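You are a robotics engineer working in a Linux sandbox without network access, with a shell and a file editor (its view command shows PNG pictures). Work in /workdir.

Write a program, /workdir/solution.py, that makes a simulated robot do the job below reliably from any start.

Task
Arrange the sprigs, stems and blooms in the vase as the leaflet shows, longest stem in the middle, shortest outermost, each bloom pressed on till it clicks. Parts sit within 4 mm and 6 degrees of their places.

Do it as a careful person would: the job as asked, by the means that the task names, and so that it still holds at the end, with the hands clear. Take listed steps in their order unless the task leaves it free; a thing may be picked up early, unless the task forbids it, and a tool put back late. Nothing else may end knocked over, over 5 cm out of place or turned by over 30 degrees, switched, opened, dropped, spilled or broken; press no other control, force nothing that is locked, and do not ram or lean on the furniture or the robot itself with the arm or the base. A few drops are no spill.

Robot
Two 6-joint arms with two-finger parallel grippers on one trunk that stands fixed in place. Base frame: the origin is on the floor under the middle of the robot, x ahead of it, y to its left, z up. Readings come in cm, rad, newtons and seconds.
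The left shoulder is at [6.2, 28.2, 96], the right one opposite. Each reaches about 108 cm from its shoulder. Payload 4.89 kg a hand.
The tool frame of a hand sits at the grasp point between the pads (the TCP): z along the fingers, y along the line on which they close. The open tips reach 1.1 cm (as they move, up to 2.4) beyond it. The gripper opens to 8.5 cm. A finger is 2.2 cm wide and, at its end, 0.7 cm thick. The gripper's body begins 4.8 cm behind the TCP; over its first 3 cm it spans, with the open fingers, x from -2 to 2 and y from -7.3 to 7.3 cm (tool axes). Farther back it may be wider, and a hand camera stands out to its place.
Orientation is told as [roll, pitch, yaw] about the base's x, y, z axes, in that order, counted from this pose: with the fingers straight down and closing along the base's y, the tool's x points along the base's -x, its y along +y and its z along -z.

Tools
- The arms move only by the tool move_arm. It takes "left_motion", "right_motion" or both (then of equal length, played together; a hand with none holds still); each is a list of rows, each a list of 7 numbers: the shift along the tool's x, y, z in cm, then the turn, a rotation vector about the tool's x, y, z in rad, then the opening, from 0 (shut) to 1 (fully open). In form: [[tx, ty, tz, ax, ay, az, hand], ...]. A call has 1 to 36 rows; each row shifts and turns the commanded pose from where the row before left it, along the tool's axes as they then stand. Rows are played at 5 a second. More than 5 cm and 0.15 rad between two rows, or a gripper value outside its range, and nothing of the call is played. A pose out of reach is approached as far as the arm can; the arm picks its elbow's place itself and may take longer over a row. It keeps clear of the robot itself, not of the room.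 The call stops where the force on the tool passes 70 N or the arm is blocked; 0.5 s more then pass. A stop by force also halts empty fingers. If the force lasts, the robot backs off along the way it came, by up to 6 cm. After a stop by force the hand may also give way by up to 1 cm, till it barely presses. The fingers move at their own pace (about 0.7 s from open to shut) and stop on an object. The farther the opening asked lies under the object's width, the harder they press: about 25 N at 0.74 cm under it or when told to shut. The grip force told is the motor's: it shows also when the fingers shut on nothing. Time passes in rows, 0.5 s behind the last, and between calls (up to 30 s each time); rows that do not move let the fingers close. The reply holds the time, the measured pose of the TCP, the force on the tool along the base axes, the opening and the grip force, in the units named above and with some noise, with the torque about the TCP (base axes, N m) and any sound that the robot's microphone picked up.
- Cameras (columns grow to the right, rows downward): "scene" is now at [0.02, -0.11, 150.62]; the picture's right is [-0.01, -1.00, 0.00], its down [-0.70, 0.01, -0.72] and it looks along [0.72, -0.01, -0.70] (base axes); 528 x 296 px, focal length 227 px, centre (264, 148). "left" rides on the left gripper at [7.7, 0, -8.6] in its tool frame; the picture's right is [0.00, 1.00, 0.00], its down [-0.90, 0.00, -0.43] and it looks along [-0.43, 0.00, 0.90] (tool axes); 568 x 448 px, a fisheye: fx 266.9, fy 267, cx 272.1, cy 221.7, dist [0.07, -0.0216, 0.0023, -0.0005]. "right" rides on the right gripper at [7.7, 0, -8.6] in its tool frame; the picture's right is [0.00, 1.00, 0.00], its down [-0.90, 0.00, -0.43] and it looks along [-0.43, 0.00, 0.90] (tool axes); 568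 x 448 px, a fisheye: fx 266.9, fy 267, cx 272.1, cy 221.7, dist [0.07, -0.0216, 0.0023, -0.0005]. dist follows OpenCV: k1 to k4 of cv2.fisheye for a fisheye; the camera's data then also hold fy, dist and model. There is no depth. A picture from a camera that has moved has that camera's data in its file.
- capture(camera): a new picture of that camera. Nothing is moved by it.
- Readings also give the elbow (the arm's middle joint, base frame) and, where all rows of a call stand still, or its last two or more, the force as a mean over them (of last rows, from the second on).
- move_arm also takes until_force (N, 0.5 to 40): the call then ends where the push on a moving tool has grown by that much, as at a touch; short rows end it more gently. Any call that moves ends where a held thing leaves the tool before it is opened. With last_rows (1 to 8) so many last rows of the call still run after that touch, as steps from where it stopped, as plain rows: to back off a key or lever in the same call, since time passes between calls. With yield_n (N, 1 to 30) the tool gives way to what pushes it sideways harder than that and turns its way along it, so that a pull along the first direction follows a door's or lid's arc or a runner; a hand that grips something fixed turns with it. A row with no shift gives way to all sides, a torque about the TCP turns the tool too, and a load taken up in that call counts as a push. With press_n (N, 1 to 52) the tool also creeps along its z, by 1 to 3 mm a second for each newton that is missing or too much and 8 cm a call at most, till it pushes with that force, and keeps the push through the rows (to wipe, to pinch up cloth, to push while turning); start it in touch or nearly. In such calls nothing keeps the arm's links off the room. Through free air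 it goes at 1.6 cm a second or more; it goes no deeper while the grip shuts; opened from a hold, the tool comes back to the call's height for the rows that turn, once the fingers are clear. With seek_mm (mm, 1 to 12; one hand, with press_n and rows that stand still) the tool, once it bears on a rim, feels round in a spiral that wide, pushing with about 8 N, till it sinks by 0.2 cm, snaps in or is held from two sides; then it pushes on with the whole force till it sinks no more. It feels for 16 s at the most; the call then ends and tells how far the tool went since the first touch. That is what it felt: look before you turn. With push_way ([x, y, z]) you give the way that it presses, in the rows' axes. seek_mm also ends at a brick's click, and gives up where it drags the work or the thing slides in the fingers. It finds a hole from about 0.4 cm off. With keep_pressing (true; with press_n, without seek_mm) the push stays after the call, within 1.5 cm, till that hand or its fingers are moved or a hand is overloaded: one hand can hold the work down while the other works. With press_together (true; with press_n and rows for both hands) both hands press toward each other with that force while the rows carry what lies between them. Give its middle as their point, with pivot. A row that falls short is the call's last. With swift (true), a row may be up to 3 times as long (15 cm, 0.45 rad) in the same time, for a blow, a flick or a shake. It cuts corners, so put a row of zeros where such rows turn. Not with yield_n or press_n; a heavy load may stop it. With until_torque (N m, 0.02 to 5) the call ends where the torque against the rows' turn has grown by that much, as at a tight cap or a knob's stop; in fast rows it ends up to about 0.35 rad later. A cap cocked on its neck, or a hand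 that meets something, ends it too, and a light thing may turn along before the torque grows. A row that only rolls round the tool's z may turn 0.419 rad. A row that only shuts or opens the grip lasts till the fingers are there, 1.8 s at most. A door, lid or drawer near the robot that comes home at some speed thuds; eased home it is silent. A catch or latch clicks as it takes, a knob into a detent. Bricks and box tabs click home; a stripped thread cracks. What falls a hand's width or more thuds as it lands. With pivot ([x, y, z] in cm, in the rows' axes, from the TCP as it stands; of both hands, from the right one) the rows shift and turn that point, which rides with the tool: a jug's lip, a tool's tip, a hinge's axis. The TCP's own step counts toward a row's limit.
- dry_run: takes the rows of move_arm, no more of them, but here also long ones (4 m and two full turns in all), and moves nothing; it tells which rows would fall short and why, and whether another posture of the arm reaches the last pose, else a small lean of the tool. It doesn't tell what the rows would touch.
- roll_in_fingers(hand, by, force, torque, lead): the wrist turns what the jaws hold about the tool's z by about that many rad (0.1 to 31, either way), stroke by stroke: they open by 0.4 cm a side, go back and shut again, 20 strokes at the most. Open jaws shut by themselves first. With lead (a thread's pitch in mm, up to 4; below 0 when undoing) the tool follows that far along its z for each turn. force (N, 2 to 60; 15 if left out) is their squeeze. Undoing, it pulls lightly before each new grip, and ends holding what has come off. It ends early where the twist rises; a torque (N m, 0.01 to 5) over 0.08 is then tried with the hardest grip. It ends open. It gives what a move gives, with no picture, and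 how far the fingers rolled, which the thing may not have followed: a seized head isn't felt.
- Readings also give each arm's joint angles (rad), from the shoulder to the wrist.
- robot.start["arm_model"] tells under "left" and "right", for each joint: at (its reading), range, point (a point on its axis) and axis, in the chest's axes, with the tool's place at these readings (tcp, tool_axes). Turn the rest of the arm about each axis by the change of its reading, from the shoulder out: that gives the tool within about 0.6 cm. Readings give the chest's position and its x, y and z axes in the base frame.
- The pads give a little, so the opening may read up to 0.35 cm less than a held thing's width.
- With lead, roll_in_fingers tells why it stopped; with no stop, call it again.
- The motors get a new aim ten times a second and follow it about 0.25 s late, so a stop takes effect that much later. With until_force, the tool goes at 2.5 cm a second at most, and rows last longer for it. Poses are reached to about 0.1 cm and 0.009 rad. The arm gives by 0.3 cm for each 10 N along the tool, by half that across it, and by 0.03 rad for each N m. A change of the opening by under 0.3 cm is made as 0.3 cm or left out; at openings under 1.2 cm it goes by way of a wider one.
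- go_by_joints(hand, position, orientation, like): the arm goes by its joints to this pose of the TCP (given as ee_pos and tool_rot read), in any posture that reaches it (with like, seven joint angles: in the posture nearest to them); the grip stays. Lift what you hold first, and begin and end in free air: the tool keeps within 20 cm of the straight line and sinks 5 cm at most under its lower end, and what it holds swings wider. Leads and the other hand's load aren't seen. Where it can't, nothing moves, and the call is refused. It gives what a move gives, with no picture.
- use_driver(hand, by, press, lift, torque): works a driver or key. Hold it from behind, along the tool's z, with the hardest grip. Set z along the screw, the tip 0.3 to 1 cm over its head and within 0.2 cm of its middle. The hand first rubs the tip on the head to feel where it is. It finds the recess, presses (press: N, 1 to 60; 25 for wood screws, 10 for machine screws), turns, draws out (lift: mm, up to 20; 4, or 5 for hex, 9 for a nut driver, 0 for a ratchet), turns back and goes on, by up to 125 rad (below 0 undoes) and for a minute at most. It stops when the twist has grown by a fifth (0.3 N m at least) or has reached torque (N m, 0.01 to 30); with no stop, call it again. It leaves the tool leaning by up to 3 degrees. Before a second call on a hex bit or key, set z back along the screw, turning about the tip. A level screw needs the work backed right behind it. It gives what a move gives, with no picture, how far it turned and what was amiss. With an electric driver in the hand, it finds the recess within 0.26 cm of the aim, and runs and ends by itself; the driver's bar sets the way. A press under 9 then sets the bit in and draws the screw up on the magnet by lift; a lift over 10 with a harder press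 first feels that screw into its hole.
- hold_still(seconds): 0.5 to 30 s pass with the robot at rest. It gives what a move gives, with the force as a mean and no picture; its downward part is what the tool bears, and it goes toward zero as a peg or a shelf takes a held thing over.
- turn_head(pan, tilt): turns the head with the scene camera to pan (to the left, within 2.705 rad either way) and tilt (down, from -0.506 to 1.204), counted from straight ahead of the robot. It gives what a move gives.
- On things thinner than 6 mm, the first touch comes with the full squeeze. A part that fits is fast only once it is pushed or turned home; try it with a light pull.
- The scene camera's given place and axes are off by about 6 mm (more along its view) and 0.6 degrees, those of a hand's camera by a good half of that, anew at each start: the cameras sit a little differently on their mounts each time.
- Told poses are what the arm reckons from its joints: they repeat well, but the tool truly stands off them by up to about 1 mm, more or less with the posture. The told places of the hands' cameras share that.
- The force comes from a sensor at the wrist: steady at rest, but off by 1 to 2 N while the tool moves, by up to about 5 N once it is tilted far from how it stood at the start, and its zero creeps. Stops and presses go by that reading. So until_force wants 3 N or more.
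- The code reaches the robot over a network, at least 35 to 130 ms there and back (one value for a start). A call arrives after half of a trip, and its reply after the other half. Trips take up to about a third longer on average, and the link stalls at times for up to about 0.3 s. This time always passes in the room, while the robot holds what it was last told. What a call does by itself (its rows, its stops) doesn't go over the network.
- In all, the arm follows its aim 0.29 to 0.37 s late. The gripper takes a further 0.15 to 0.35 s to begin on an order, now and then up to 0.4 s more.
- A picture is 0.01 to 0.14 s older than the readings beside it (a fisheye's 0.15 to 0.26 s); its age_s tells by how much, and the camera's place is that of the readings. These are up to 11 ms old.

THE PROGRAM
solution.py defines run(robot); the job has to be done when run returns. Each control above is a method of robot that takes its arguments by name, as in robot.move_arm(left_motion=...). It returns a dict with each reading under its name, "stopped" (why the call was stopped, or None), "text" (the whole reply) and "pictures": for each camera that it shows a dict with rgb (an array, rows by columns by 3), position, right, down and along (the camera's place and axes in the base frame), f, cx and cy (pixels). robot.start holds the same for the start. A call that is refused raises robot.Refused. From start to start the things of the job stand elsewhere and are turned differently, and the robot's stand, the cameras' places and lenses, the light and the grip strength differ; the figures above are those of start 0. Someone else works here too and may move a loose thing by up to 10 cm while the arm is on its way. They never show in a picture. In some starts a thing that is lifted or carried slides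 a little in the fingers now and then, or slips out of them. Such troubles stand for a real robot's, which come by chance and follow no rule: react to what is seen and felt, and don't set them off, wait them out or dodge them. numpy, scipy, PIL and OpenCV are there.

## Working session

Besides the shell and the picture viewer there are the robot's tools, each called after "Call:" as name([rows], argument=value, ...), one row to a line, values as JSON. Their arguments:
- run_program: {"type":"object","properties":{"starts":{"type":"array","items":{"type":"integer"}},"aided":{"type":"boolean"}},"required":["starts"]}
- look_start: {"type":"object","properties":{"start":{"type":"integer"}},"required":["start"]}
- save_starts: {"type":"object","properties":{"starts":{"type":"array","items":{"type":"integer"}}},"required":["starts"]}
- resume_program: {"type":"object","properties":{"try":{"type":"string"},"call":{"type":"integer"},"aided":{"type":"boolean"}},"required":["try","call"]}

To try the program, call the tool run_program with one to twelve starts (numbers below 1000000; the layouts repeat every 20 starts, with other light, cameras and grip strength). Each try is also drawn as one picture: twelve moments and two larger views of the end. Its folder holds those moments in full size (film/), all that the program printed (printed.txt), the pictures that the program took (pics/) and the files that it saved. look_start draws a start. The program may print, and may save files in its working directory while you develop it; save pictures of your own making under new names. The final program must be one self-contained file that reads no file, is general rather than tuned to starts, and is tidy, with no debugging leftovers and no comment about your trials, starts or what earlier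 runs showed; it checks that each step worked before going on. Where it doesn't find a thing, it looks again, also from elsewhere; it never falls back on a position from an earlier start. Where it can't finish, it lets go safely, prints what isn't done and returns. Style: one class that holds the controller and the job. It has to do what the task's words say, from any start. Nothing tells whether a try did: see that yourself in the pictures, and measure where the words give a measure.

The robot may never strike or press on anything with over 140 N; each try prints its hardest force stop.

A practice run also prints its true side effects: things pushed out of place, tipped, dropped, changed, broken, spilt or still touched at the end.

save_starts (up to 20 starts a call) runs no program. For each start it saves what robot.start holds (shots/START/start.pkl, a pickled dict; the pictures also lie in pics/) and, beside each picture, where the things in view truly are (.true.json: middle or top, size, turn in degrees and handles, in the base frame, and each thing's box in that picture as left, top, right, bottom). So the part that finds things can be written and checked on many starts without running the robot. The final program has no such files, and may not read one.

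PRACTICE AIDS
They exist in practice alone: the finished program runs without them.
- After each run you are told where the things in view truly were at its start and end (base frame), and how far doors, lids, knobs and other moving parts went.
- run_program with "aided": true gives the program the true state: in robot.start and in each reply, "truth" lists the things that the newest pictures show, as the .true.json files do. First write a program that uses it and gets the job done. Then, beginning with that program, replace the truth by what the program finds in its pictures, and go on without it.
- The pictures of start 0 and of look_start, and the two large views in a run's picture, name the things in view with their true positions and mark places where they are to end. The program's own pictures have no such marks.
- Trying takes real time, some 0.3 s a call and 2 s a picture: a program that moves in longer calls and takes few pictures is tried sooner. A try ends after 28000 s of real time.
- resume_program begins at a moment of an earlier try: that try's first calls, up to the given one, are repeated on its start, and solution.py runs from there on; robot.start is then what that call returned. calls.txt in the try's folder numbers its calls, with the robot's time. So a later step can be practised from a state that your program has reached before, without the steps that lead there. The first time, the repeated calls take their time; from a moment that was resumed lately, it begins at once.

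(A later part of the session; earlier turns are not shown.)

```bash
cd /workdir && cat src/50_rod* src/52_bloom* src/55_parts*
```

```text
    # ---------------------------------------------------------------- measuring stems and stalks

    def trace_rod(self, view, frame, span, reach, ends, radius=ROD_RADIUS):
        """Follows a green rod between two heights of its frame, up to `reach` from where it is expected.

        Gives rays (direction, height on the rod or None) that meet the rod's axis; `ends` lists the heights
        at which the green stops, each with the way it goes on from there.
        """
        cell = 0.04
        foot, axis, eye = frame[:3, 3], frame[:3, 2], view.frame[:3, 3]
        if np.linalg.norm(np.cross(axis, unit(foot - eye))) < 0.35:
            return []
        side = unit(np.cross(axis, foot - eye))
        step = min(0.25, np.ptp(span) / 8)
        heights = np.arange(*span, step)
        heights = heights[self.open_to(view, foot + heights[:, None] * axis)]
        if len(heights) < 4:
            return []

        def strip(at, line, across):
            middles = foot + at[:, None] * axis + np.polyval(line, at)[:, None] * side
            return self.sample(view, view.green, middles[:, None] + across[:, None] * side)

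        def profiles(line, across):
            return np.mean([strip(heights + nudge, line, across) for nudge in (-step / 3, 0, step / 3)], axis=0)

        width = int(2 * radius / cell) | 1
        across = np.arange(-int(reach / cell) - width, int(reach / cell) + width + 1) * cell
        band = ndimage.uniform_filter1d(profiles([0, 0], across), width, axis=1)
        ridge = band - 0.5 * (np.roll(band, width, 1) + np.roll(band, -width, 1))
        ridge = np.clip(np.minimum(ridge, band), -10, 25)
        share = (heights - heights[0]) / np.ptp(heights)
        columns = np.arange(width, len(across) - width)
        cells = np.rint(columns[:, None, None] * (1 - share) + columns[:, None] * share).astype(int)
        scores = ridge[np.arange(len(heights)), cells].mean(-1)
        scores -= 0.8 * np.abs(across[columns, None] - across[columns]) / max(np.ptp(heights) / 4, 1)
        best = np.unravel_index(scores.argmax(), scores.shape)
        line = np.polyfit(heights[[0, -1]], across[columns[list(best)]], 1)

        half = int((radius + 0.3) / cell)
        rows = profiles(line, np.arange(-half, half + 1) * cell)
        core = rows[:, half - 3:half + 4].mean(1)
        rises = [core - flank[:, :3].mean(1) for flank in (rows, rows[:, ::-1])]
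        reaches = [np.clip(1 - (core[:, None] - flank[:, :half]) / np.maximum(rise, 1e-3)[:, None], 0, 1).sum(1) * cell
                   for flank, rise in zip((rows, rows[:, ::-1]), rises)]
        clean = (np.minimum(*rises) > np.maximum(5, 0.45 * core)) & (np.abs(sum(reaches) - 2 * radius) < 0.16)
        if clean.sum() < max(4, 0.3 * len(heights)):
            return []
        used, off = heights[clean], (reaches[1] - reaches[0])[clean] / 2
        line = line + least_squares(lambda x: np.polyval(x, used) - off, [0, 0], loss="cauchy", f_scale=0.02).x

        def ray(height):
            return unit(foot + height * axis + np.polyval(line, height) * side - eye)

        found = [(ray(used[0]), None), (ray(used[-1]), None)]
        level = np.median(core[clean])
        for height, onward in ends:
            at = height + onward * np.arange(-2 * reach, 2 * reach, cell)
            rows = strip(at, line, np.arange(-half, half + 1) * cell)
            green = rows[:, half - 3:half + 4].mean(1) - np.minimum(rows[:, :3].mean(1), rows[:, -3:].mean(1)).clip(0)
            cut = np.cumsum((np.minimum(green, level) - 0.45 * level)[::-1])[::-1].argmax()
            sharp = 6 <= cut < len(at) - 6 and green[cut - 6:cut - 3].mean() < 0.3 * level < green[cut + 3:cut + 6].mean()
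            if sharp and self.open_to(view, foot + np.outer(at[cut] + onward * np.array([-0.55, -0.2, 0.15]), axis)).all():
                slant = abs(unit(foot + height * axis - eye) @ axis)
                found.append((ray(at[cut] + onward * 0.7 * radius * slant / np.sqrt(1 - slant ** 2)), height))
        return found

    @staticmethod
    def nudged(frame, x, pivot=0.0):
        """A part's frame, shifted by x[:3] and tipped by x[3:5] about a height on its axis."""
        tip = turn([x[3], x[4], 0])
        return frame @ pose(tip, np.asarray(x[:3]) + pivot * (UP - tip[:, 2]))

    @staticmethod
    def ray_misses(frame, traces):
        """By how much rays miss a part's axis, or their heights on it."""
        foot, axis = frame[:3, 3], frame[:3, 2]
        misses = []
        for eye, ray, height in traces:
            if height is None:
                misses.append((foot - eye) @ unit(np.cross(axis, ray)))
            else:
                misses.append(0.4 * (foot + height * axis - eye) @ unit(axis - (axis @ ray) * ray))
        return np.array(misses)

    @staticmethod
    def crosswise(traces):
        """Whether the traces of several views show a rod from different sides."""
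        normals = [unit(np.cross(trace[0][1], trace[1][1])) for trace in traces if trace]
        return any(np.linalg.norm(np.cross(a, b)) > 0.3 for a in normals for b in normals)

    def pad_trace(self, hand):
        """A trace like a camera's, which tells that a held rod lies midway between the pads."""
        frame = self.frame_held(hand)
        eye = frame[:3, 3] + 20 * np.cross(self.tool(hand)[:3, 1], frame[:3, 2])
        return [(eye, unit(carry(frame, height * UP) - eye), None) for height in (0, STALK)]

    def align_rod(self, views, frame, span, ends, needed=None, holder=None):
        """A rod's frame as the views show it, or None if they don't agree on one or miss the end that is needed."""
        for width in (1.2, 0.5):
            traces = [[(view.frame[:3, 3], *ray) for ray in self.trace_rod(view, frame, span, width, ends)]
                      for view in views if np.linalg.norm(view.frame[:3, 3] - frame[:3, 3]) < 50]
            if holder and not self.crosswise(traces):
                traces.append(self.pad_trace(holder))
            if not self.crosswise(traces):
                return None
            traces = sum(traces, [])
            fit = least_squares(lambda x: np.r_[self.ray_misses(self.nudged(frame, x), traces), 0.01 * x],
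                                np.zeros(5), loss="soft_l1", f_scale=0.05)
            frame = self.nudged(frame, fit.x)
        agreed = np.abs(fit.fun[:-5]) < 0.2
        seen = needed is None or any(height == needed for (_, _, height), good in zip(traces, agreed) if good)
        return frame if seen and agreed.mean() > 0.85 else None

    def measure_rod(self, views, frame, name, holder=None):
        """The frame of a sprig or stem that is near a given one, or None."""
        top = STALK if name == "sprig" else LENGTHS[name] - PIN
        return self.align_rod(views, frame, (0.3, top - 0.2), [(0.0, 1)] + [(top, -1)] * (name != "sprig"), None, holder)

    # ---------------------------------------------------------------- measuring blooms

    @staticmethod
    def cup_points(frame, normals):
        """The points of a bloom's cup that lie farthest along the normals."""
        axis = frame[:3, 2]
        outward = unit(normals - np.outer(normals @ axis, axis))
        points = frame[:3, 3] + CUP[:, :1, None] * axis + CUP[:, 1:, None] * outward
        return points[(points * normals).sum(-1).argmax(0), np.arange(len(normals))]

    def cup_planes(self, view, colour, middle):
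        """The normals of planes through the eye that touch the patches of a colour near a point."""
        eye = view.frame[:3, 3]
        sight = line_frame(eye, unit(middle - eye))[:3, :3]
        rays = self.rays(view, np.argwhere(np.abs(self.silhouette(view, colour) + 0.5) < 0.3)[:, ::-1]) @ sight
        rays = rays[rays[:, 2] > np.cos(3.7 / np.linalg.norm(middle - eye))]
        if len(rays) < 20 or np.linalg.norm(middle - eye) > 50:
            return np.zeros((0, 3))
        around = turn(np.outer(np.arange(24) * np.pi / 12, UP))[:, :2, 0]
        reach = (rays[:, :2] / rays[:, 2:] @ around.T).max(0) + 0.5 / view.lens["f"]
        return unit(np.c_[around, -reach]) @ sight.T

    def fit_bloom(self, views, planes, frame, traces=()):
        """The frame in which a bloom touches the planes and its neck meets the traces, and the cup's misses."""
        planes = [normals[self.open_to(view, self.cup_points(frame, normals))] for view, normals in zip(views, planes)]
        if sum(len(normals) > 3 for normals in planes) < 2:
            return None, None
        eyes = np.repeat([view.frame[:3, 3] for view in views], list(map(len, planes)), axis=0)
        normals = np.vstack(planes)

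        def misses(x):
            bloom = self.nudged(frame, x, CUP_MIDDLE)
            cup = ((self.cup_points(bloom, normals) - eyes) * normals).sum(1) + x[5]
            return np.r_[cup, 5 * self.ray_misses(bloom, traces), x * [0.02, 0.02, 0.02, 0.1, 0.1, 1]]

        fit = least_squares(misses, np.zeros(6), loss="soft_l1", f_scale=0.08, xtol=1e-3, ftol=1e-3)
        return self.nudged(frame, fit.x, CUP_MIDDLE), np.abs(fit.fun[:len(normals)])

    def measure_bloom(self, views, colour, frame, any_way=False, neck_needed=False):
        """The frame of a bloom near a given one, or None. With `any_way` its axis is not known beforehand."""
        middle = carry(frame, CUP_MIDDLE * UP)
        planes = [self.cup_planes(view, colour, middle) for view in views]
        tilt, heading = combinations((1.0, 2.1), np.arange(6) * np.pi / 3)
        axes = np.vstack([np.c_[np.sin(tilt) * np.cos(heading), np.sin(tilt) * np.sin(heading), np.cos(tilt)], UP, -UP])
        best = np.inf, None
        for axis in axes if any_way else [frame[:3, 2]]:
            bloom, misses = self.fit_bloom(views, planes, line_frame(middle - CUP_MIDDLE * axis, axis))
            if bloom is not None:
                neck = carry(bloom, 0.4 * UP)[None]
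                gaps = [np.fmin(self.beyond(view, "green", neck)[0], 0.3) for view in views if self.open_to(view, neck)[0]
                        and angle(unit(view.frame[:3, 3] - neck[0]), bloom[:3, 2]) > 1.15]
                cost = np.minimum(misses, 0.4).mean() + 0.3 * sum(gaps) / len(views)
                best = min(best, (cost, bloom), key=lambda option: option[0])
        frame, necks = best[1], []
        for reach in (0.7, 0.3):
            if frame is None:
                return None
            necks = [[(view.frame[:3, 3], *ray) for ray in self.trace_rod(view, frame, (0.1, 0.8), reach, [(0.0, 1)], NECK_RADIUS)]
                     for view in views if np.linalg.norm(view.frame[:3, 3] - middle) < 25]
            frame, misses = self.fit_bloom(views, planes, frame, sum(necks, []))
        log('   bloom', round(best[0], 3), [len(n) for n in necks], None if frame is None else (round(np.median(misses), 3), len(misses), self.ray_misses(frame, sum(necks, []))))
        if frame is None or np.median(misses) > 0.2 or (neck_needed and not self.crosswise(necks)):
            return None
        return frame

    # ---------------------------------------------------------------- finding loose parts

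    @staticmethod
    def silhouette(view, colour):
        """How many pixels each pixel lies outside the patches of a colour; inside them, below zero."""
        if colour not in view.outside:
            mask = view.labels == list(COLOURS).index(colour)
            if colour != "green":
                patches, _ = ndimage.label(ndimage.binary_fill_holes(view.labels > 0))
                shares = np.bincount(patches.ravel(), mask.ravel()) / np.bincount(patches.ravel())
                mask = ndimage.binary_fill_holes(ndimage.binary_opening(mask, iterations=1))
                mask = (mask & (shares[patches] > 0.12)) | (shares[patches] > 0.6)
            view.outside[colour] = np.where(mask, 0.5 - cv2.distanceTransform(np.uint8(mask), cv2.DIST_L2, 5),
                                            cv2.distanceTransform(np.uint8(~mask), cv2.DIST_L2, 5).clip(max=999) - 0.5)
        return view.outside[colour]

    def beyond(self, view, colour, points):
        """How far points lie outside a colour's patches in a view, in cm; NaN where the view can't tell."""
        at = self.pixels(view, points)
        far = np.linalg.norm(points - view.frame[:3, 3], axis=-1)
        gaps = ndimage.map_coordinates(self.silhouette(view, colour), at.T[::-1], order=1) * far / view.lens["f"]
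        behind = (ndimage.map_coordinates(view.labels, at.T[::-1], order=0) >= 0) & (gaps > 0.1)
        return np.where(self.in_picture(view.lens, at) & (far < 50) & ~behind, gaps, np.nan)

    def hull(self, views, colour, points, slack):
        """Those points that nearly all views show in a colour, and how deep in its patches they lie."""
        gaps = np.array([self.beyond(view, colour, points) for view in views])
        likely = ((gaps < slack).sum(0) >= 2) & (self.from_box(np.insert(points, 3, 0.5, -1), *self.leaflet) > 0)
        points, gaps = points[likely], gaps[:, likely]
        for view, row in zip(views, gaps):
            row[~self.open_to(view, points)] = np.nan
        hits, misses = gaps < slack, gaps >= slack
        eyes = np.array([view.frame[:3, 3] for view in views])
        spread = 1 - np.linalg.norm((unit(eyes[:, None] - points) * hits[..., None]).sum(0), axis=1) / hits.sum(0).clip(1)
        keep = (hits.sum(0) >= 3) & (3 * misses.sum(0) <= hits.sum(0)) & (spread > 0.02)
        return points[keep], -np.where(hits, gaps, 0).sum(0)[keep] / (hits | misses).sum(0)[keep]

    def coarse_grid(self):
        spans = (*WORKPLACE.T, (self.table + 0.45, self.table + TALLEST))
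        return np.transpose(combinations(*[np.arange(*span, 0.9) for span in spans]))

    def spot_bloom(self, views, colour):
        """The frame of a loose bloom, or None."""
        points, depth = self.hull(views, colour, self.coarse_grid(), 0.0)
        if not len(points) or depth.max() < 0.7:
            return None
        near = np.linalg.norm(points - points[depth.argmax()], axis=1) < 2
        middle = np.average(points[near], 0, depth[near] ** 2)
        return self.measure_bloom(views, colour, line_frame(middle - CUP_MIDDLE * UP, UP), any_way=True)

    def spot_rods(self, views):
        """The loose sprigs and stems, each as its name and frame. A stem's ends are not yet told apart."""
        points, _ = self.hull(views, "green", self.coarse_grid(), 0.8)
        points = (points[:, None] + np.transpose(combinations(*[(-0.3, 0, 0.3)] * 3))).reshape(-1, 3)
        points = points[self.between(np.insert(points, 3, 0.5, -1)[:, None], self.standing_balls()) > 0]
        points, depth = self.hull(views, "green", points, 0.05)
        marks, rods, taken = np.arange(-18, 18, 0.3), [], np.zeros((1, 3))
        while len(points) > 25:
            merit = np.minimum(depth, 0.25) + 0.1
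            a, b = points[self.random.choice(len(points), (2, 40000), p=merit / merit.sum())]
            apart = np.flatnonzero(np.abs(np.linalg.norm(a - b, axis=1) - 5.5) < 2.5)[:2500]
            if not len(apart):
                break
            lines = a[apart, None] + marks[:, None] * unit(b - a)[apart, None]
            off, nearest = cKDTree(points).query(lines, distance_upper_bound=0.45)
            runs = self.middle_runs(off < 0.45, 5)
            best = (runs * np.r_[merit, 0][nearest] * np.maximum(0.9 - off, 0)).sum(1).argmax()
            line = lines[best, runs[best]]
            if len(line) < 18:
                break
            rod = self.fit_rod(views, line)
            rest = distances(points, line).min(1) > 0.8
            if rod:
                heights = np.arange(0, LENGTHS[rod[0]] - PIN, 0.3)
                axis = carry(rod[1], np.outer(heights, UP))
                if np.median(distances(axis, taken).min(1)) > 1:
                    rods.append(rod)
                    taken = np.vstack([taken, axis])
                    rest &= (distances(points, axis) > np.where((heights > 7.5) & (rod[0] == "sprig"), 2.4, 1.2)).all(1)
            log('rod', line[0], line[-1], len(line) * .3, rod and rod[0], len(rods))
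            points, depth = points[rest], depth[rest]
        return rods

    @staticmethod
    def middle_runs(rows, bridge):
        """Of each row of truth values, the run through its middle, with short breaks bridged."""
        runs, _ = ndimage.label(ndimage.binary_closing(rows, np.ones((1, bridge))), [[0, 0, 0], [1, 1, 1], [0, 0, 0]])
        return (runs > 0) & (runs == runs[:, rows.shape[1] // 2, None])

    def fit_rod(self, views, line):
        """The name and the frame of the sprig or stem that lies about a line of points, or None."""
        rough, half = line_frame(line.mean(0), unit(line[-1] - line[0])), np.linalg.norm(line[-1] - line[0]) / 2
        frame = self.align_rod(views, rough, (-half, half), [])
        frame = rough if frame is None else frame
        marks = np.arange(-15, 15, 0.1)
        points, depth = self.hull(views, "green", carry(frame, np.outer(marks, UP)), 0.0)
        girth = np.zeros(len(marks))
        girth[np.rint(((points - frame[:3, 3]) @ frame[:3, 2] - marks[0]) / 0.1).astype(int)] = depth + 1e-3
        run = self.middle_runs(girth[None] > 0, 25)[0]
        marks, girth = marks[run], girth[run]
        if len(marks) < 60:
            return None
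        log('   ', frame is rough, marks[[0, -1]], girth[::5])
        if np.sort(girth)[-10] < 0.33:
            name = min(("short", "medium", "long"), key=lambda name: abs(LENGTHS[name] - PIN - np.ptp(marks)))
            green = LENGTHS[name] - PIN
            fits = frame is not rough and abs(np.ptp(marks) - green) < 0.9
            return (name, frame @ pose(position=(marks.mean() - green / 2) * UP)) if fits else None
        steep = abs(frame[2, 2]) > 0.9
        way = np.sign(frame[2, 2] if steep else girth @ (marks - marks.mean()))
        foot, axis = carry(frame, marks[0 if way > 0 else -1] * UP), way * frame[:3, 2]
        if steep:
            foot = foot + axis * (self.table + BOARD_TOP - foot[2]) / axis[2]
        return "sprig", line_frame(foot, axis)
```

```bash
cd /workdir && cat src/60_track* src/70_plan*
```

```text
    # ---------------------------------------------------------------- keeping track of the parts

    def loose(self):
        """The parts that are neither placed nor held."""
        return [part for part in self.parts if not part.placed and part.in_hand is None]

    def agreement(self, views, part, frame, lean=0.0):
        """The share of a part's points that the views show in its colour; NaN if too few are in sight."""
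        fits = []
        for view in views:
            if part.kind == "bloom":
                middle = carry(frame, CUP_MIDDLE * UP)
                sight = line_frame(middle, unit(middle - view.frame[:3, 3]))[:3, :3]
                normals = turn(np.outer(np.arange(12) * np.pi / 6, UP))[:, :, 0] @ sight.T
                points = middle + 0.8 * (self.cup_points(frame, normals) - middle)
            else:
                points = carry(frame, np.outer(np.arange(0.4, part.length - (1.8 if part.kind == "sprig" else 1.2), 0.5), UP))
            gaps = self.beyond(view, part.name if part.kind == "bloom" else "green", points)
            usable = self.open_to(view, points) & np.isfinite(gaps) & (np.linalg.norm(points - view.frame[:3, 3], axis=1) < 38)
            fits += list((gaps < 0.12 + lean * (points[:, 2] - self.table - 4.5))[usable])
        return np.mean(fits) if len(fits) >= 5 else np.nan

    def pin_first(self, views, frame, name):
        """A stem's frame, turned round if its pale pin is at the other end; None if the views don't tell."""
        green = LENGTHS[name] - PIN
        frames = frame, line_frame(carry(frame, green * UP), -frame[:3, 2])
        marks = []
        for option in frames:
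            axis, ridges = option[:3, 2], []
            middles = carry(option, np.outer(green + np.linspace(0.35, 0.75, 5), UP))
            for view in views:
                sight = middles[2] - view.frame[:3, 3]
                if np.linalg.norm(sight) < 40 and abs(unit(sight) @ axis) < 0.7 and self.open_to(view, middles).all():
                    across = np.outer([-0.55, -0.4, -0.06, 0.06, 0.4, 0.55], unit(np.cross(axis, sight)))
                    left, core, right = self.sample(view, view.rgb, middles[:, None] + across).reshape(5, 3, 2, 3).mean((0, 2))
                    steps = np.array([core - left, core - right]) @ np.array([[0.05, 0.05, 0.05], [0.5, 0.5, -1]]).T
                    ridges.append(np.maximum(steps.min(0), -steps.max(0)).clip(0).sum())
            marks.append(np.mean(ridges) if len(ridges) >= 2 else np.nan)
        log('   pin', name, np.array(marks))
        return frames[np.argmax(marks)] if np.max(marks) > 1.8 * np.min(marks) + 0.7 else None

    def measure_held(self, views, hand):
        """The frame of a held part as the views show it, or None."""
        part = self.held[hand]
        if part.kind == "bloom":
            return self.measure_bloom(views, part.name, self.frame_held(hand))
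        return self.measure_rod(views, self.frame_held(hand), part.name, hand)

    def forget_moved(self, views, parts):
        """Forgets the places of those parts that the views show not to be there. Tells whether there were any."""
        moved = [part for part in parts if part.frame is not None and self.agreement(views, part, part.frame) < 0.7]
        for part in moved:
            log('   moved', part.name, part.frame[:3, 3], self.agreement(views, part, part.frame))
            part.last_seen, part.frame = carry(part.frame, part.length / 2 * UP), None
        return bool(moved)

    def identify(self, views):
        """Finds missing parts in the views. Gives the places of things that the views leave in doubt."""
        missing = [part for part in self.loose() if part.frame is None]
        found = [(part.name, self.spot_bloom(views, part.name)) for part in missing if part.kind == "bloom"]
        if any(part.kind != "bloom" for part in missing):
            found += self.spot_rods(views)
        doubtful = []
        for name, rough in found:
            part = next((part for part in missing if part.name == name and part.frame is None), None)
            if part is None or rough is None:
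                continue
            frame = rough if part.kind == "bloom" else self.measure_rod(views, rough, name)
            if frame is not None and part.kind == "stem":
                frame = self.pin_first(views, frame, name)
            log('   found', name, rough[:3, 3], rough[:3, 2], None if frame is None else (frame[:3, 3], frame[:3, 2], self.agreement(views, part, frame)))
            if frame is None or not self.agreement(views, part, frame) > 0.8:
                doubtful.append(carry(rough, 3 * UP))
            elif part.kind == "bloom" and frame[2, 2] > 0.97:
                part.frame = line_frame(carry(frame, CUP_MIDDLE * UP) - CUP_MIDDLE * UP, UP)
            else:
                part.frame = frame
        return doubtful

    def look_over(self, spot, half, count=3):
        """Views from above of a square of the table, taken by the hand on that side."""
        corners = half * np.array([[-1, -1, 0], [-1, 1, 0], [1, -1, 0], [1, 1, 0], [0, 0, 0]]) + [*spot[:2], self.table + 1]
        points = np.vstack([corners, corners + 0.6 * half * UP])
        hands = HANDS if spot[1] > 4 else HANDS[::-1]
        for hand in hands:
            if not self.held[hand] and self.park(OTHER[hand]):
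                views = self.look(hand, points, count, (45, 60, 80), (16 + half, 20 + half), without=self.parts, apart=0.7)
                if len(views) > count / 2:
                    return views
        return []

    def search(self, spots, views=()):
        """Looks at the spots, then over the whole table, till the places of all loose parts are known."""
        views, doubtful, tried = list(views), [], np.zeros((1, 3))
        middles = [self.vase[:3, 3]] + [board[0][0][:3, 3] for board in self.boards.values()]
        further = middles + [middle + by for middle in middles for by in (16 * AHEAD, 0.5 * (middle - middles[0]))
                             if np.any(by)]
        spots = list(spots)
        self.unexplored = max(self.unexplored, LYING)
        for _ in range(14):
            doubtful = [spot for spot in doubtful if (distances(spot[None], tried) < 3).sum() < 2]
            if spots or not doubtful:
                if not spots + further:
                    break
                new = self.look_over((spots or further).pop(0), 12)
            else:
                tried = np.vstack([tried, doubtful[0]])
                new = self.look_over(doubtful[0], 5)
            if new:
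                self.forget_moved(new, self.loose())
                views = views[-18:] + new
            if views and not spots:
                self.spot_boards(views)
                doubtful = self.identify(views)
                if all(part.frame is not None for part in self.loose()):
                    break
        self.unexplored = 0.0

    def explore(self):
        """Finds the vase, the boards, the leaflet and the parts. Tells whether the job can begin."""
        for hand in HANDS:
            self.set_gap(hand, IDLE_GAP)
        views = self.find_vase() or self.find_vase()
        if not views:
            return False
        leaflet_found = False
        for ahead, aside in ((5, 28), (14, 22), (-4, 36)):
            for side in (-1, 1):
                views += self.look_over(self.vase[:3, 3] + [ahead, side * aside, 0], 12, 2)
            boards_found = self.spot_boards(views)
            leaflet_found = leaflet_found or self.spot_leaflet(views)
            if boards_found and leaflet_found:
                break
        if boards_found:
            self.search([self.boards[name][0][0][:3, 3] for name in ("stems", "blooms")], views)
        return boards_found

    # ---------------------------------------------------------------- planning grips

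    @staticmethod
    def width(part):
        return 4.82 if part.kind == "bloom" else 2.6 if part.by_leaves else 2 * ROD_RADIUS

    def grips(self, part):
        """Ways to hold a part, as its poses in the tool's frame, and how awkward each is."""
        slants = np.radians(np.arange(-120, 121, 15))
        if part.kind == "bloom":
            height, slant, depth = combinations([2.7], np.radians(np.arange(-165, 181, 15)), (0.6, 1.1))
            cost = np.where(np.abs(slant) < 1.7, 0.8 * np.abs(slant) + 0.3 * (1.1 - depth), np.inf)
        elif part.by_leaves:
            height, slant, depth = combinations((8.6, 9.1, 9.6), slants, (1.2, 1.7, 2.1, 2.5))
            cost = np.abs(np.cos(slant)) + 0.5 * depth + 0.5 * np.abs(height - 9.1)
        elif part.kind == "sprig":
            height, slant, depth = combinations((1.3, 2.2, 3.2, 4.0, 4.6, 5.2), slants, (1.2, 1.8, 2.15))
            cost = 0.8 * (depth - 1.2) ** 2
        else:
            middle = part.length / 2
            height, slant, depth = combinations((middle - 2, middle + 2, part.length - 2.6, part.length - 1.8), slants, (1.3, 1.8, 2.15))
            cost = 0.5 * np.abs(slant) + 1.5 * (depth - 1.3) ** 2
        axes = turn(np.outer(slant, LEFT)) * [-1, 1, -1]
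        grips = pose(axes, depth[:, None] * UP - height[:, None] * axes[:, :, 2])
        balls = np.array([self.part_balls(part, grip) for grip in grips])
        free = self.between(balls, self.hand_balls(self.width(part) + JAW_PLAY * part.by_leaves)) > -0.12
        return grips[free], cost[free]

    @staticmethod
    def around(frame, grips, count=24):
        """The tool's poses on a part, for each grip and each turn about the part's axis."""
        turns = pose(turn(np.outer(np.arange(count) * 2 * np.pi / count, UP)))
        return frame @ turns @ np.linalg.inv(grips)[:, None]

    def stage_costs(self, hand, part, stages):
        """What it costs to pass through stages (tool poses, finger gap, least clearance, clearance wished)."""
        shape = stages[0][0].shape[:-2]
        joints = [self.inverse(hand, tools) for tools, *_ in stages]
        steady = np.abs(np.array(joints) - joints[0]).max((0, 2)) < 1.0
        cost = np.where(steady, self.strain(joints[0]), np.inf)
        for (_, gap, least, wished), angles in zip(stages, joints):
            live = np.isfinite(cost)
            if live.any():
                balls = self.arm_balls(hand, angles[live], gap, load=False)
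                room = self.from_things(balls, [part])
                far = np.minimum(self.from_things(balls[:, :14], [part]), self.from_things(balls[:, -14:], [part]))
                tight = 2 * np.maximum(wished - room, 0) + 8 * np.maximum(0.12 - room, 0)
                stretch = np.maximum(0.55 - angles[live, 2], 0)
                cost[live] += np.where((room > least) & (far > 0.8), tight + stretch, np.inf)
        return cost.reshape(shape)

    @staticmethod
    def backed(tools, by):
        return shifted(tools, -by * tools[..., :3, 2])

    def pick_costs(self, hand, part, grips):
        tools = self.around(part.frame, grips, 48)
        closed, opened = self.width(part), self.width(part) + JAW_PLAY
        return tools, self.stage_costs(hand, part, [
            (tools, closed, -0.05, 0.3), (tools, opened, -0.05, 0.5), (self.backed(tools, 2.5), opened, 0.1, 0.6),
            (self.backed(tools, APPROACH), opened, 0.6, 1.0), (shifted(tools, 2 * UP), closed, 0.0, 0.3),
            (shifted(tools, LIFT * UP), closed, 0.3, 0.5)])

    def put_costs(self, hand, part, grips, mouth, count=24):
        """The tool's poses that bring a part to its mouth, and their costs."""
        tools = self.around(mouth, grips, count)
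        closed, opened = self.width(part), self.width(part) + JAW_PLAY / 2
        stages = [(shifted(tools, rise * UP), closed, 0.15, 0.7) for rise in np.linspace(-STROKES[part.kind], HOVER, 4)]
        stages += [(self.backed(stages[0][0], back), opened, 0.1, 0.7) for back in (0, 2.5, APPROACH)]
        crossing = np.maximum(tools[..., 1, 2] * (1 if hand == "left" else -1), 0)
        return tools, self.stage_costs(hand, part, stages) + 1.5 * crossing

    def meetings(self, part, giving, takings):
        """The taker's poses in the giver's frame for each of its grips, and how far the hands keep apart."""
        relative = self.around(giving, takings, 12)
        closed, opened = self.hand_balls(self.width(part)), self.hand_balls(self.width(part) + JAW_PLAY)
        flat = relative.reshape(-1, 4, 4)
        room = np.full(len(flat), np.inf)
        for taker, back, giver in ((opened, 0, opened), (opened, 2.5, closed), (opened, APPROACH, closed),
                                   (closed, 0, opened - [0, 0, 2.5, 0]), (closed, 0, opened - [0, 0, APPROACH, 0])):
            live = room > 0.3
            places = carry(self.backed(flat[live], back), taker[:, :3])
            balls = np.concatenate([places, np.broadcast_to(taker[:, 3:], places.shape[:2] + (1,))], -1)
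            room[live] = np.minimum(room[live], self.between(balls, giver))
        return relative, room.reshape(relative.shape[:2])

    def takings(self, part, giving, grips, put_costs):
        """The best poses, in the giver's frame, for a hand that takes a part over to put it, and their costs."""
        best = np.argsort(put_costs)[:min(np.isfinite(put_costs).sum(), 60)]
        relative, room = self.meetings(part, giving, grips[best])
        costs = np.where(room > 0.3, put_costs[best, None] + 2 * np.maximum(1 - room, 0), np.inf).ravel()
        best = np.argsort(costs)[:min(np.isfinite(costs).sum(), 40)]
        return relative.reshape(-1, 4, 4)[best], costs[best]

    def meeting_place(self, giver, part, relative, costs):
        """A posture for the giver, low over the table, in which the other hand reaches one of the relative poses."""
        count = 9000
        places = self.random.uniform([62, -20, self.table + 12], [92, 32, self.table + 32], (count, 3))
        tools = pose(Rotation.random(count, random_state=self.random).as_matrix(), places)
        middles = carry(tools @ part.in_hand, part.length / 2 * UP)
        giving = self.inverse(giver, tools)
        usable = np.isfinite(giving[:, 0] + self.inverse(giver, self.backed(tools, APPROACH))[:, 0]) & (self.over_table(middles) > 2)
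        tools, giving, middles = tools[usable], giving[usable], middles[usable]
        takers = tools[:, None] @ relative
        taking, waiting = (self.inverse(OTHER[giver], poses).reshape(len(tools), -1, 6)
                           for poses in (takers, self.backed(takers, APPROACH)))
        over_vase = self.from_box(np.c_[middles[:, :2], 0 * middles[:, :2] + [self.table + 1, 0]], *self.boxes()[-1]) < 7
        place_costs = self.strain(giving) + 0.2 * np.abs(giving - self.joints(giver)).max(1)
        total = costs + self.strain(taking) + (place_costs + 0.03 * (middles[:, 2] - self.table) + 0.7 * over_vase)[:, None]
        total[~(np.abs(taking - waiting).max(-1) < 1)] = np.inf
        for index in np.argsort(total, axis=None)[:min(np.isfinite(total).sum(), 1500)]:
            row, column = np.unravel_index(index, total.shape)
            arms = [self.arm_balls(giver, giving[row]), self.arm_balls(OTHER[giver], waiting[row, column], FULL_GAP / 3)]
            if (min(self.from_things(arm)[0] for arm in arms) > 2 * MARGIN
                    and min(self.between(arm[:, :14], other)[0] for arm, other in (arms, arms[::-1])) > 2 * MARGIN):
                return giving[row]
        return None

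    def plan_pick(self, part):
        """The cheapest way to a part's place: its cost, and the hand and the tool's pose that pick the part."""
        grips, awkward = self.grips(part)
        part.grips = grips
        part.put_costs = {hand: awkward + (0 if part.by_leaves else self.put_costs(hand, part, grips, self.mouth_of(part))[1].min(1))
                          for hand in HANDS}
        picks = []
        for hand in HANDS:
            tools, costs = self.pick_costs(hand, part, grips)
            costs += self.random.uniform(0, 0.05, costs.shape)
            picks += [(row.min(), hand, index, tools[index, row.argmin()]) for index, row in enumerate(costs)]
        best = min(((cost + part.put_costs[hand][index], hand, tool) for cost, hand, index, tool in picks), key=lambda way: way[0])
        for cost, hand, index, tool in sorted(picks, key=lambda pick: pick[0])[:30]:
            onward = part.put_costs[OTHER[hand]]
            if cost + HAND_OVER_COST + onward.min() < best[0] - 0.1:
                cost += HAND_OVER_COST + self.takings(part, grips[index], grips, onward)[1].min(initial=np.inf)
                best = min(best, (cost, hand, tool), key=lambda way: way[0])
        return best
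```

```bash
cd /workdir && cat src/80_job* src/99_run*
```

```text
    # ---------------------------------------------------------------- picking and handing over

    def fingers_on(self, hand, part):
        """Whether a hand's shut fingers stand as far apart as a part is wide."""
        return (3.9 if part.kind == "bloom" else 0.17) < self.gap(hand) < self.width(part) + 0.45 + part.by_leaves

    def holds(self, hand):
        """Whether a hand still has its part. One that has slipped out is noted as lost."""
        part = self.held[hand]
        if part and not self.fingers_on(hand, part):
            log('   LOST', part.name, self.gap(hand))
            self.release(hand)
        return self.held[hand] is not None

    def frame_held(self, hand):
        return self.tool(hand) @ self.held[hand].in_hand

    def close_on(self, hand, part, tool):
        """Moves the open hand forward to a pose and shuts it. Tells whether it has the part."""
        self.slide(hand, tool, 1.0, until_force=7)
        if np.linalg.norm((self.tool(hand) - tool)[:3, 3]) < 0.6:
            self.set_gap(hand, 0)
            if self.fingers_on(hand, part):
                return True
            self.set_gap(hand, self.width(part) + JAW_PLAY)
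        self.withdraw(hand)
        return False

    def take_hold(self, hand, part, frame):
        """Takes note of a part that the fingers have shut on and so brought into their middle."""
        in_hand, flat = np.linalg.inv(self.tool(hand)) @ frame, np.array([1.0, 0.0, 1.0])
        if part.kind == "bloom":
            part.in_hand = shifted(in_hand, -carry(in_hand, CUP_MIDDLE * UP)[1] * LEFT)
        else:
            part.in_hand = line_frame(in_hand[:3, 3] * flat, unit(in_hand[:3, 2] * flat))
        self.held[hand] = part

    def withdraw(self, hand):
        self.slide(hand, self.backed(self.tool(hand), APPROACH), 1.2)

    def release(self, hand):
        """Opens a hand a little. Its part's place is unknown afterwards."""
        part = self.held[hand]
        self.set_gap(hand, self.width(part) + JAW_PLAY / 2)
        part.last_seen = carry(self.frame_held(hand), part.length / 2 * UP)
        self.held[hand] = part.in_hand = None

    def pick(self, part):
        """Picks up a part, or a like one that lies better. Gives the hand that has it, or None."""
        alike = [other for other in self.loose() if other.name == part.name and other.frame is not None]
        alike.sort(key=lambda other: -carry(other.frame, other.length * UP)[2])
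        for other in alike:
            part.frame, other.frame = other.frame, part.frame
            cost, hand, tool = self.plan_pick(part)
            log('PLAN', part.name, part.frame[:3, 3], part.frame[:3, 2], cost, hand, tool[:3, 3], tool[:3, 2])
            if np.isfinite(cost):
                break
            part.frame, other.frame = other.frame, part.frame
        else:
            return None
        self.set_gap(hand, self.width(part) + JAW_PLAY)
        if not self.bring(hand, self.inverse(hand, self.backed(tool, APPROACH))[0]) or self.forget_moved([self.take(hand)], [part]):
            return None
        frame, part.frame = part.frame, None
        part.last_seen = carry(frame, part.length / 2 * UP)
        if not self.close_on(hand, part, tool):
            return None
        self.take_hold(hand, part, frame)
        self.slide(hand, shifted(self.tool(hand), LIFT * UP), 1.2)
        return hand

    def sight_points(self, part, frame):
        """The points of a held part that a camera has to see to measure it."""
        top = {"sprig": STALK, "stem": 6.0, "bloom": 1.0}[part.kind]
        return carry(frame, np.outer(np.linspace(0, top, 5), UP))

    def hand_over(self, giver):
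        """Passes a part to the other hand, in a grip with which that hand can put it."""
        part, taker = self.held[giver], OTHER[giver]
        relative, costs = self.takings(part, part.in_hand, part.grips, part.put_costs[taker])
        place = self.meeting_place(giver, part, relative, costs) if len(costs) else None
        if place is None or not self.bring(giver, place):
            return False
        frame = self.frame_held(giver)
        points = carry(frame, np.outer(np.linspace(0, STALK if part.kind == "sprig" else part.length, 8), UP))
        views = self.look(taker, points, 2, (-10, 15, 40, 65), (15, 21), axis=frame[:3, 2])
        frame = self.measure_held(views, giver)
        log('   hand-over', self.frame_held(giver)[:3, 2:].T.ravel(), None if frame is None else frame[:3, 2:].T.ravel())
        if frame is not None:
            part.in_hand = np.linalg.inv(self.tool(giver)) @ frame
            relative, costs = self.takings(part, part.in_hand, part.grips, part.put_costs[taker])
        if not self.holds(giver) or not len(costs):
            return False
        opened, tools = self.width(part) + JAW_PLAY, self.tool(giver) @ relative
        costs = costs + self.stage_costs(taker, part, [(self.backed(tools, back), opened, 1, 2) for back in (0, APPROACH)])
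        live = np.isfinite(costs)
        arms = self.arm_balls(taker, self.inverse(taker, tools[live])), self.arm_balls(giver, self.joints(giver))
        costs[live] += np.where(np.minimum(self.between(arms[0][:, :14], arms[1]), self.between(arms[0], arms[1][:, :14])) > MARGIN, 0, np.inf)
        tool = tools[costs.argmin()]
        self.set_gap(taker, opened)
        if not (np.isfinite(costs.min()) and self.travel({taker: self.inverse(taker, self.backed(tool, APPROACH))[0]})
                and self.close_on(taker, part, tool)):
            return False
        self.take_hold(taker, part, self.frame_held(giver))
        self.held[giver] = None
        self.set_gap(giver, opened)
        self.withdraw(giver)
        self.set_gap(giver, IDLE_GAP)
        return True

    def lay_down(self, hand):
        """Lays a held part on a free spot of the table from which it can be picked up again."""
        part, options = self.held[hand], []
        for _ in range(400):
            heading = turn(self.random.uniform(0, 2 * np.pi) * UP) @ AHEAD
            axis = unit(heading + {"sprig": 0.2, "stem": 0.0, "bloom": self.random.choice([0.8, 99])}[part.kind] * UP)
            frame = line_frame(np.r_[self.random.uniform([62, -35], [100, 45]), self.table + 0.7], axis)
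            shadow = self.part_balls(part, frame) * [1, 1, 0, 1] + [0, 0, self.table + BOARD_TOP, 0]
            room = min(self.between(shadow[None], self.standing_balls())[0], self.over_table(shadow).min(),
                       *(self.from_box(shadow, *box).min() for box in self.boxes()))
            if room > 1.5:
                tools = self.around(frame, part.in_hand[None])[0]
                costs = self.stage_costs(hand, part, [(shifted(tools, rise * UP), self.width(part) + JAW_PLAY, 0.1, 0.4)
                                                      for rise in (0, LIFT)])
                if np.isfinite(costs.min()):
                    options.append([costs.min() - 0.5 * min(room, 5) + 0.05 * shadow[:, 0].max(), tools[costs.argmin()], frame])
        options = sorted(options, key=lambda option: option[0])[:6]
        for option in options:
            laid = SimpleNamespace(**{**vars(part), "frame": shifted(option[2], -0.3 * UP), "by_leaves": False})
            option[0] += min(self.plan_pick(laid)[0], 9)
        log('LAY', [(round(o[0], 1), o[2][:2, 3]) for o in options])
        for _, tool, _ in sorted(options, key=lambda option: option[0]):
            if self.holds(hand) and self.bring(hand, self.inverse(hand, shifted(tool, LIFT * UP))[0]):
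                self.slide(hand, shifted(tool, -UP), 0.5, until_force=4)
                break
        if self.held[hand]:
            self.release(hand)
            self.withdraw(hand)

    def move_aside(self, sprig):
        """Takes a sprig by its leaves and lays it where the fingers can get at its stalk."""
        sprig.by_leaves = True
        hand = self.pick(sprig)
        if hand:
            self.lay_down(hand)
        sprig.by_leaves = False

    # ---------------------------------------------------------------- putting

    def hover(self, hand, mouth, avoided=()):
        """Brings a held part over a mouth, with the tool turned away from the avoided poses if it can."""
        part = self.held[hand]
        tools, costs = (array[0] for array in self.put_costs(hand, part, part.in_hand[None], mouth, 48))
        joints = self.inverse(hand, shifted(tools, HOVER * UP))
        costs += 0.1 * np.nan_to_num(np.abs(joints - self.joints(hand)).max(1))
        for tool in avoided:
            costs += 3 * (Rotation.from_matrix(tools[:, :3, :3] @ tool[:3, :3].T).magnitude() < 0.7)
        log('HOVER', hand, costs.min())
        return bool(np.isfinite(costs.min())) and self.bring(hand, joints[costs.argmin()])

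    def measure_foot(self, views, hand):
        """Finds exactly how the foot of a held part lies in the hand. Tells whether the views show it."""
        part, expected = self.held[hand], self.frame_held(hand)
        if part.kind == "bloom":
            frame = self.measure_bloom(views, part.name, expected, neck_needed=True)
        else:
            frame = self.align_rod(views, expected, (0.3, 6.0), [(0.0, 1)], 0.0, hand)
        log('AIM', len(views), 'expected', expected[:3, 2:].T.ravel(), 'seen', None if frame is None else frame[:3, 2:].T.ravel())
        if frame is not None:
            part.in_hand = np.linalg.inv(self.tool(hand)) @ frame
        return frame is not None

    def measure_stem(self, views, stem, bare):
        """Finds how a placed stem stands, from its upper part. Tells whether the views show it."""
        top = stem.length - PIN
        frame = self.align_rod(views, stem.frame, (top - 5.6, top - 0.3), [(top, -1)] * bare, top if bare else None)
        log('   stem', None if frame is None else (frame[:3, 2], carry(frame, stem.length * UP) - carry(self.place_of(stem), stem.length * UP)))
        if frame is not None:
            stem.frame = frame
        return frame is not None

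    def aim(self, hand, foot=True, place=True):
        """Measures the foot of a held part, its place, or both in the same views. Tells whether that worked."""
        part, views = self.held[hand], []
        stem = self.stem_of(part) if part.kind == "bloom" else None
        marks = np.outer([-3, -2, -1], UP) if stem else 0.6 * np.array([AHEAD, -AHEAD, LEFT, -LEFT])
        points = np.vstack([carry(self.mouth_of(part), marks)] * place + [self.sight_points(part, self.frame_held(hand))] * foot)
        for _ in range(2):
            views += self.look(OTHER[hand], points, 2, (-8, 5, 18) if stem else (20, 32, 45), (12, 16, 21),
                               axis=UP, without=[stem], apart=1.1, beside=views)
            if not self.holds(hand) or len(views) < 2:
                break
            if (not foot or self.measure_foot(views, hand)) and (
                    not place or (self.measure_stem(views, stem, True) if stem else self.refine_vase(views, part.hole))):
                return True
        return False

    def aim_apart(self, hand, avoided):
        """Measures a held part in the open, then its place, and brings it back there. Tells whether that worked."""
        log('APART')
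        x, y, _ = self.vase[:3, 3]
        aside = pose(position=[min(x, 76), y + (12 if hand == "left" else -12), self.table + 27])
        if not (self.holds(hand) and self.hover(hand, aside) and self.aim(hand, place=False)):
            return False
        if not self.aim(hand, foot=False):
            self.follow_vase(self.look_over(self.vase[:3, 3], 12))
            return False
        return self.hover(hand, self.mouth_of(self.held[hand]), avoided)

    def lined_up(self, hand, frame):
        """The tool's pose that gives the held part a frame's foot and axis with the least turn."""
        now = self.frame_held(hand)
        return pose(swing(now[:3, 2], frame[:3, 2]) @ now[:3, :3], frame[:3, 3]) @ np.linalg.inv(self.held[hand].in_hand)

    def enter(self, hand):
        """Lowers a part into its hole or onto its pin, feeling round if it meets the rim. Tells whether it is in."""
        part = self.held[hand]
        if part.kind == "bloom":
            stem = self.stem_of(part)
            mouth, spacing, step, deepest, force = stem.frame @ pose(position=stem.length * UP), 0.13, 0.08, 1.15, TOUCH_FORCE
        else:
            mouth, spacing, step, deepest, force = self.mouth_of(part), 0.2, 0.15, 0.9, ROD_FORCE
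        tool, axis = self.lined_up(hand, mouth), mouth[:3, 2]
        if angle(self.frame_held(hand)[:3, 2], axis) > 0.25 or not np.isfinite(
                self.put_costs(hand, part, part.in_hand[None], tool @ part.in_hand, 1)[1].min()):
            return False
        self.park(OTHER[hand])
        if not self.holds(hand) or not self.slide(hand, shifted(tool, HOVER * axis), 0.7):
            return False
        offsets = np.vstack([np.zeros(3), turn(np.outer([0, 3, 1, 4, 2, 5], np.pi / 3 * UP))[:, :, 0]]) * spacing
        for offset in offsets:
            if not self.settle(hand, shifted(tool, offset + 0.35 * axis)):
                break
            free = self.slide(hand, shifted(self.tool(hand), -(self.height_over(hand, mouth) + deepest) * axis), step, until_force=force)
            depth = -self.height_over(hand, mouth)
            log('   ENTER', offset, free, round(depth, 2))
            if not self.holds(hand):
                return False
            if part.kind == "bloom" and not free and depth > 0.33:
                return True
            if part.kind != "bloom" and depth > 0.5:
                self.slide(hand, shifted(self.tool(hand), (depth - STROKES[part.kind]) * axis), 0.3, until_force=force)
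                if self.height_over(hand, mouth) < -1.6:
                    return True
            self.slide(hand, shifted(self.tool(hand), (0.35 - self.height_over(hand, mouth)) * axis), 0.4)
            if depth > 0.5:
                break
        self.slide(hand, shifted(self.tool(hand), HOVER * axis), 0.7)
        return False

    def height_over(self, hand, mouth):
        return (self.frame_held(hand) - mouth)[:3, 3] @ mouth[:3, 2]

    def press(self, hand):
        """Sets the stem upright under the held bloom and presses the bloom on."""
        stem = self.stem_of(self.held[hand]).frame
        upright = pose(swing(stem[:3, 2], UP) @ stem[:3, :3], stem[:3, 3])
        self.slide(hand, upright @ np.linalg.inv(stem) @ self.tool(hand), 0.2, rest=1)
        self.slide(hand, shifted(self.tool(hand), -1.6 * UP), 0.1, until_force=PRESS_FORCE)

    def push_home(self, hand, part):
        """Pushes a bloom that sits on its pin home with the shut fingers."""
        views = self.look(hand, self.sight_points(part, part.frame) + CUP_MIDDLE * UP, 2, (30, 50), (16, 21), without=[part])
        frame = self.measure_bloom(views, part.name, part.frame)
        if frame is None:
            return
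        top = pose(position=carry(frame, CUP_MIDDLE * UP) + (part.length - CUP_MIDDLE + self.tip_reach(0)) * UP)
        tools = self.around(top, pose(np.diag([-1.0, 1, -1]))[None])[0]
        costs = self.stage_costs(hand, part, [(shifted(tools, rise * UP), 0.0, 0.1, 1.0) for rise in (-1, 3)])
        tool = tools[costs.argmin()]
        self.set_gap(hand, 0)
        if np.isfinite(costs.min()) and self.bring(hand, self.inverse(hand, shifted(tool, 3 * UP))[0]):
            self.slide(hand, shifted(tool, 0.6 * UP), 0.5, until_force=5)
            self.slide(hand, shifted(self.tool(hand), -3.4 * UP), 0.1, until_force=PUSH_FORCE)
            self.withdraw(hand)
        self.set_gap(hand, IDLE_GAP)

    def finish(self, hand):
        """Presses a bloom home, lets go of the part, and checks that it stays in its place."""
        part, self.clicked = self.held[hand], False
        if part.kind == "bloom":
            self.press(hand)
        self.release(hand)
        self.withdraw(hand)
        part.placed, part.frame = True, self.place_of(part)
        share = self.agreement([self.take(hand)], part, part.frame, LEAN)
        self.set_gap(hand, IDLE_GAP)
        log('   FINISH', part.name, self.clicked, share)
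        if not share > 0.8:
            self.inspect([part])
        for _ in range(2):
            if part.placed and part.kind == "bloom" and not self.clicked:
                self.push_home(hand, part)
        part.clicked = self.clicked
        if part.placed and part.kind == "bloom":
            self.stand_up(part)

    def deliver(self, hand):
        """Brings a held part to its place, by way of the other hand if need be."""
        avoided = []
        for _ in range(9):
            if not self.holds(hand):
                return
            if not self.hover(hand, self.mouth_of(self.held[hand]), avoided):
                if self.holds(hand) and self.hand_over(hand):
                    hand, avoided = OTHER[hand], []
                continue
            hovering = self.tool(hand)
            if not (self.aim(hand) or self.aim_apart(hand, avoided)):
                avoided.append(hovering)
            elif self.enter(hand):
                return self.finish(hand)
        if self.holds(hand):
            self.lay_down(hand)

    # ---------------------------------------------------------------- standing flowers upright

    def lean_of(self, bloom):
        """The level offset of a placed bloom from its place, or None if the cameras can't tell."""
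        stem, views = self.stem_of(bloom), []
        points = carry(self.place_of(stem), np.outer(stem.length - np.arange(2, 6.5), UP))
        hands = sorted(HANDS, key=lambda hand: np.linalg.norm(self.tool(hand)[:3, 3] - points[0]))
        for hand in hands:
            self.park(OTHER[hand])
            views += self.look(hand, points, 2, (0, 12, 25), (14, 19), axis=UP, without=[stem], apart=1.1, beside=views)
            if self.measure_stem(views, stem, False):
                middle = (stem.length - SOCKET + bloom.length / 2) * UP
                return (carry(stem.frame, middle) - carry(self.place_of(stem), middle)) * [1, 1, 0]
        return None

    def plan_nudge(self, bloom, lean):
        """The hand, and its tool's last pose and way, that best push a leaning bloom back between two finger tips."""
        slants = np.radians([-60, -40, -20, -3, 3, 20, 40, 60])
        axes, sides = turn(np.outer(slants, LEFT)) * [-1, 1, -1], np.sign(slants)[:, None]
        corners, ways = self.tip_reach(NUDGE_GAP) * UP - 0.9 * sides * AHEAD, sides * axes[:, :, 0]
        grips = pose(axes, corners + np.sqrt(CUP_RADIUS ** 2 - NUDGE_GAP ** 2 / 4) * ways - 2.4 * axes[:, :, 2])
        tools = self.around(self.place_of(bloom), grips, 36)
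        ways = (tools[..., :3, :3] @ ways[:, None, :, None])[..., 0]
        stages = [(shifted(tools, -back * ways), NUDGE_GAP, 0.3, 0.8) for back in (0, NUDGE_RUN)]
        awry = angle(ways, -unit(lean))
        options = [(self.stage_costs(hand, bloom, stages) + 3 * np.minimum(awry, 0.6)
                    + 0.2 * np.abs(self.inverse(hand, tools) - self.joints(hand)).max(1).reshape(awry.shape), hand) for hand in HANDS]
        costs, hand = min(((np.nan_to_num(costs, nan=np.inf, posinf=np.inf), hand) for costs, hand in options), key=lambda option: option[0].min())
        best = np.unravel_index(costs.argmin(), costs.shape)
        log('NUDGE', hand, costs.min(), 'awry', awry[best], ways[best], tools[best][:3, 2])
        return (hand, tools[best], ways[best]) if np.isfinite(costs.min()) else None

    def tip(self, bloom, lean, toward):
        """Takes hold of a leaning bloom and leaves it leaning toward another side."""
        grips, awkward = self.grips(bloom)
        foot, middle = self.place_of(self.stem_of(bloom))[:3, 3], carry(self.place_of(bloom), bloom.length / 2 * UP)
        tools = self.around(shifted(self.place_of(bloom), lean), grips)
        rotation = swing(unit(middle + lean - foot), unit(middle + 0.55 * toward - foot))
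        tipping, opened = pose(rotation, foot - rotation @ foot), self.width(bloom) + JAW_PLAY
        stages = [(self.backed(poses, back), opened, 0.1, 0.7) for poses in (tools, tipping @ tools) for back in (0, APPROACH)]
        costs = np.array([self.stage_costs(hand, bloom, stages) + awkward[:, None] for hand in HANDS])
        index, *best = np.unravel_index(costs.argmin(), costs.shape)
        hand, tool = HANDS[index], tools[tuple(best)]
        log('TIP', hand, costs.min(), tool[:3, 2])
        self.set_gap(hand, opened)
        if (np.isfinite(costs.min()) and self.bring(hand, self.inverse(hand, self.backed(tool, APPROACH))[0])
                and self.close_on(hand, bloom, tool)):
            self.slide(hand, tipping @ self.tool(hand), 0.2, until_force=5)
            self.set_gap(hand, opened)
            self.withdraw(hand)
        self.set_gap(hand, IDLE_GAP)

    def nudge(self, hand, tool, way):
        """Moves two finger tips slowly along a way to a pose, and back."""
        self.set_gap(hand, NUDGE_GAP)
        start = shifted(tool, -NUDGE_RUN * way)
        if self.bring(hand, self.inverse(hand, start)[0]) and self.settle(hand, shifted(tool, -1.2 * way)):
            self.slide(hand, tool, 0.06, rest=6, until_force=5)
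            self.slide(hand, shifted(start, -way), 0.3)
        self.set_gap(hand, IDLE_GAP)

    def stand_up(self, bloom):
        """Nudges a flower that leans in its hole till it stands upright on its foot."""
        for tries_left in range(5, -1, -1):
            lean = self.lean_of(bloom)
            log('LEAN', bloom.name, lean, tr(self, bloom.name), self.place_of(bloom)[:2, 3])
            bloom.upright = lean is not None and np.linalg.norm(lean) < UPRIGHT
            if bloom.upright or not tries_left or lean is None or not (plan := self.plan_nudge(bloom, lean)):
                break
            hand, tool, way = plan
            if angle(way, -unit(lean)) > 0.6:
                self.tip(bloom, lean, -way)
            self.nudge(hand, tool, way)

    # ---------------------------------------------------------------- the job

    def inspect(self, parts):
        """Looks at placed parts from several sides, and takes those that aren't there for lost."""
        points = np.array([carry(part.frame, (part.length - 2.5) * UP) for part in parts])
        views = []
        for hand in HANDS:
            self.park(OTHER[hand])
            views += self.look(hand, points, 2, (20, 35, 50), (20, 27), axis=UP, without=self.parts, beside=views)
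        for part in parts:
            share = self.agreement(views, part, self.place_of(part), LEAN)
            log('   INSPECT', part.name, share)
            if share < 0.6:
                part.placed, part.last_seen, part.frame = False, part.frame[:3, 3], None

    def do_step(self, part):
        """Tries several times to bring a part to its place. Tells whether it is there."""
        for attempt in range(8):
            if part.placed:
                break
            lost = [other for other in self.loose() if other.frame is None and other.last_seen is not None]
            if lost or part.frame is None:
                self.search([other.last_seen for other in lost[:2]])
                for other in lost:
                    other.last_seen = None
            hand = self.pick(part)
            if hand:
                self.deliver(hand)
            elif part.kind == "sprig" and (part.frame is not None or attempt % 3 == 2):
                self.move_aside(part)
            for hand in HANDS:
                self.set_gap(hand, IDLE_GAP)
        return part.placed

    def run(self):
        if self.explore():
            for _ in range(2):
                finished = all(self.do_step(part) for part in self.parts)
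                if any(part.placed for part in self.parts):
                    self.inspect([part for part in self.parts if part.placed])
                if not finished or all(part.placed for part in self.parts):
                    break
        for hand in HANDS:
            self.park(hand)
        undone = [f"{part.name} {part.kind} " + ("didn't click" if part.placed else "isn't in its place")
                  for part in self.parts if not part.placed or (part.kind == "bloom" and not part.clicked)]
        print("Not done: " + "; ".join(undone) if undone else "All parts are in their places.")


def run(robot):
    FlowerArranger(robot).run()
```

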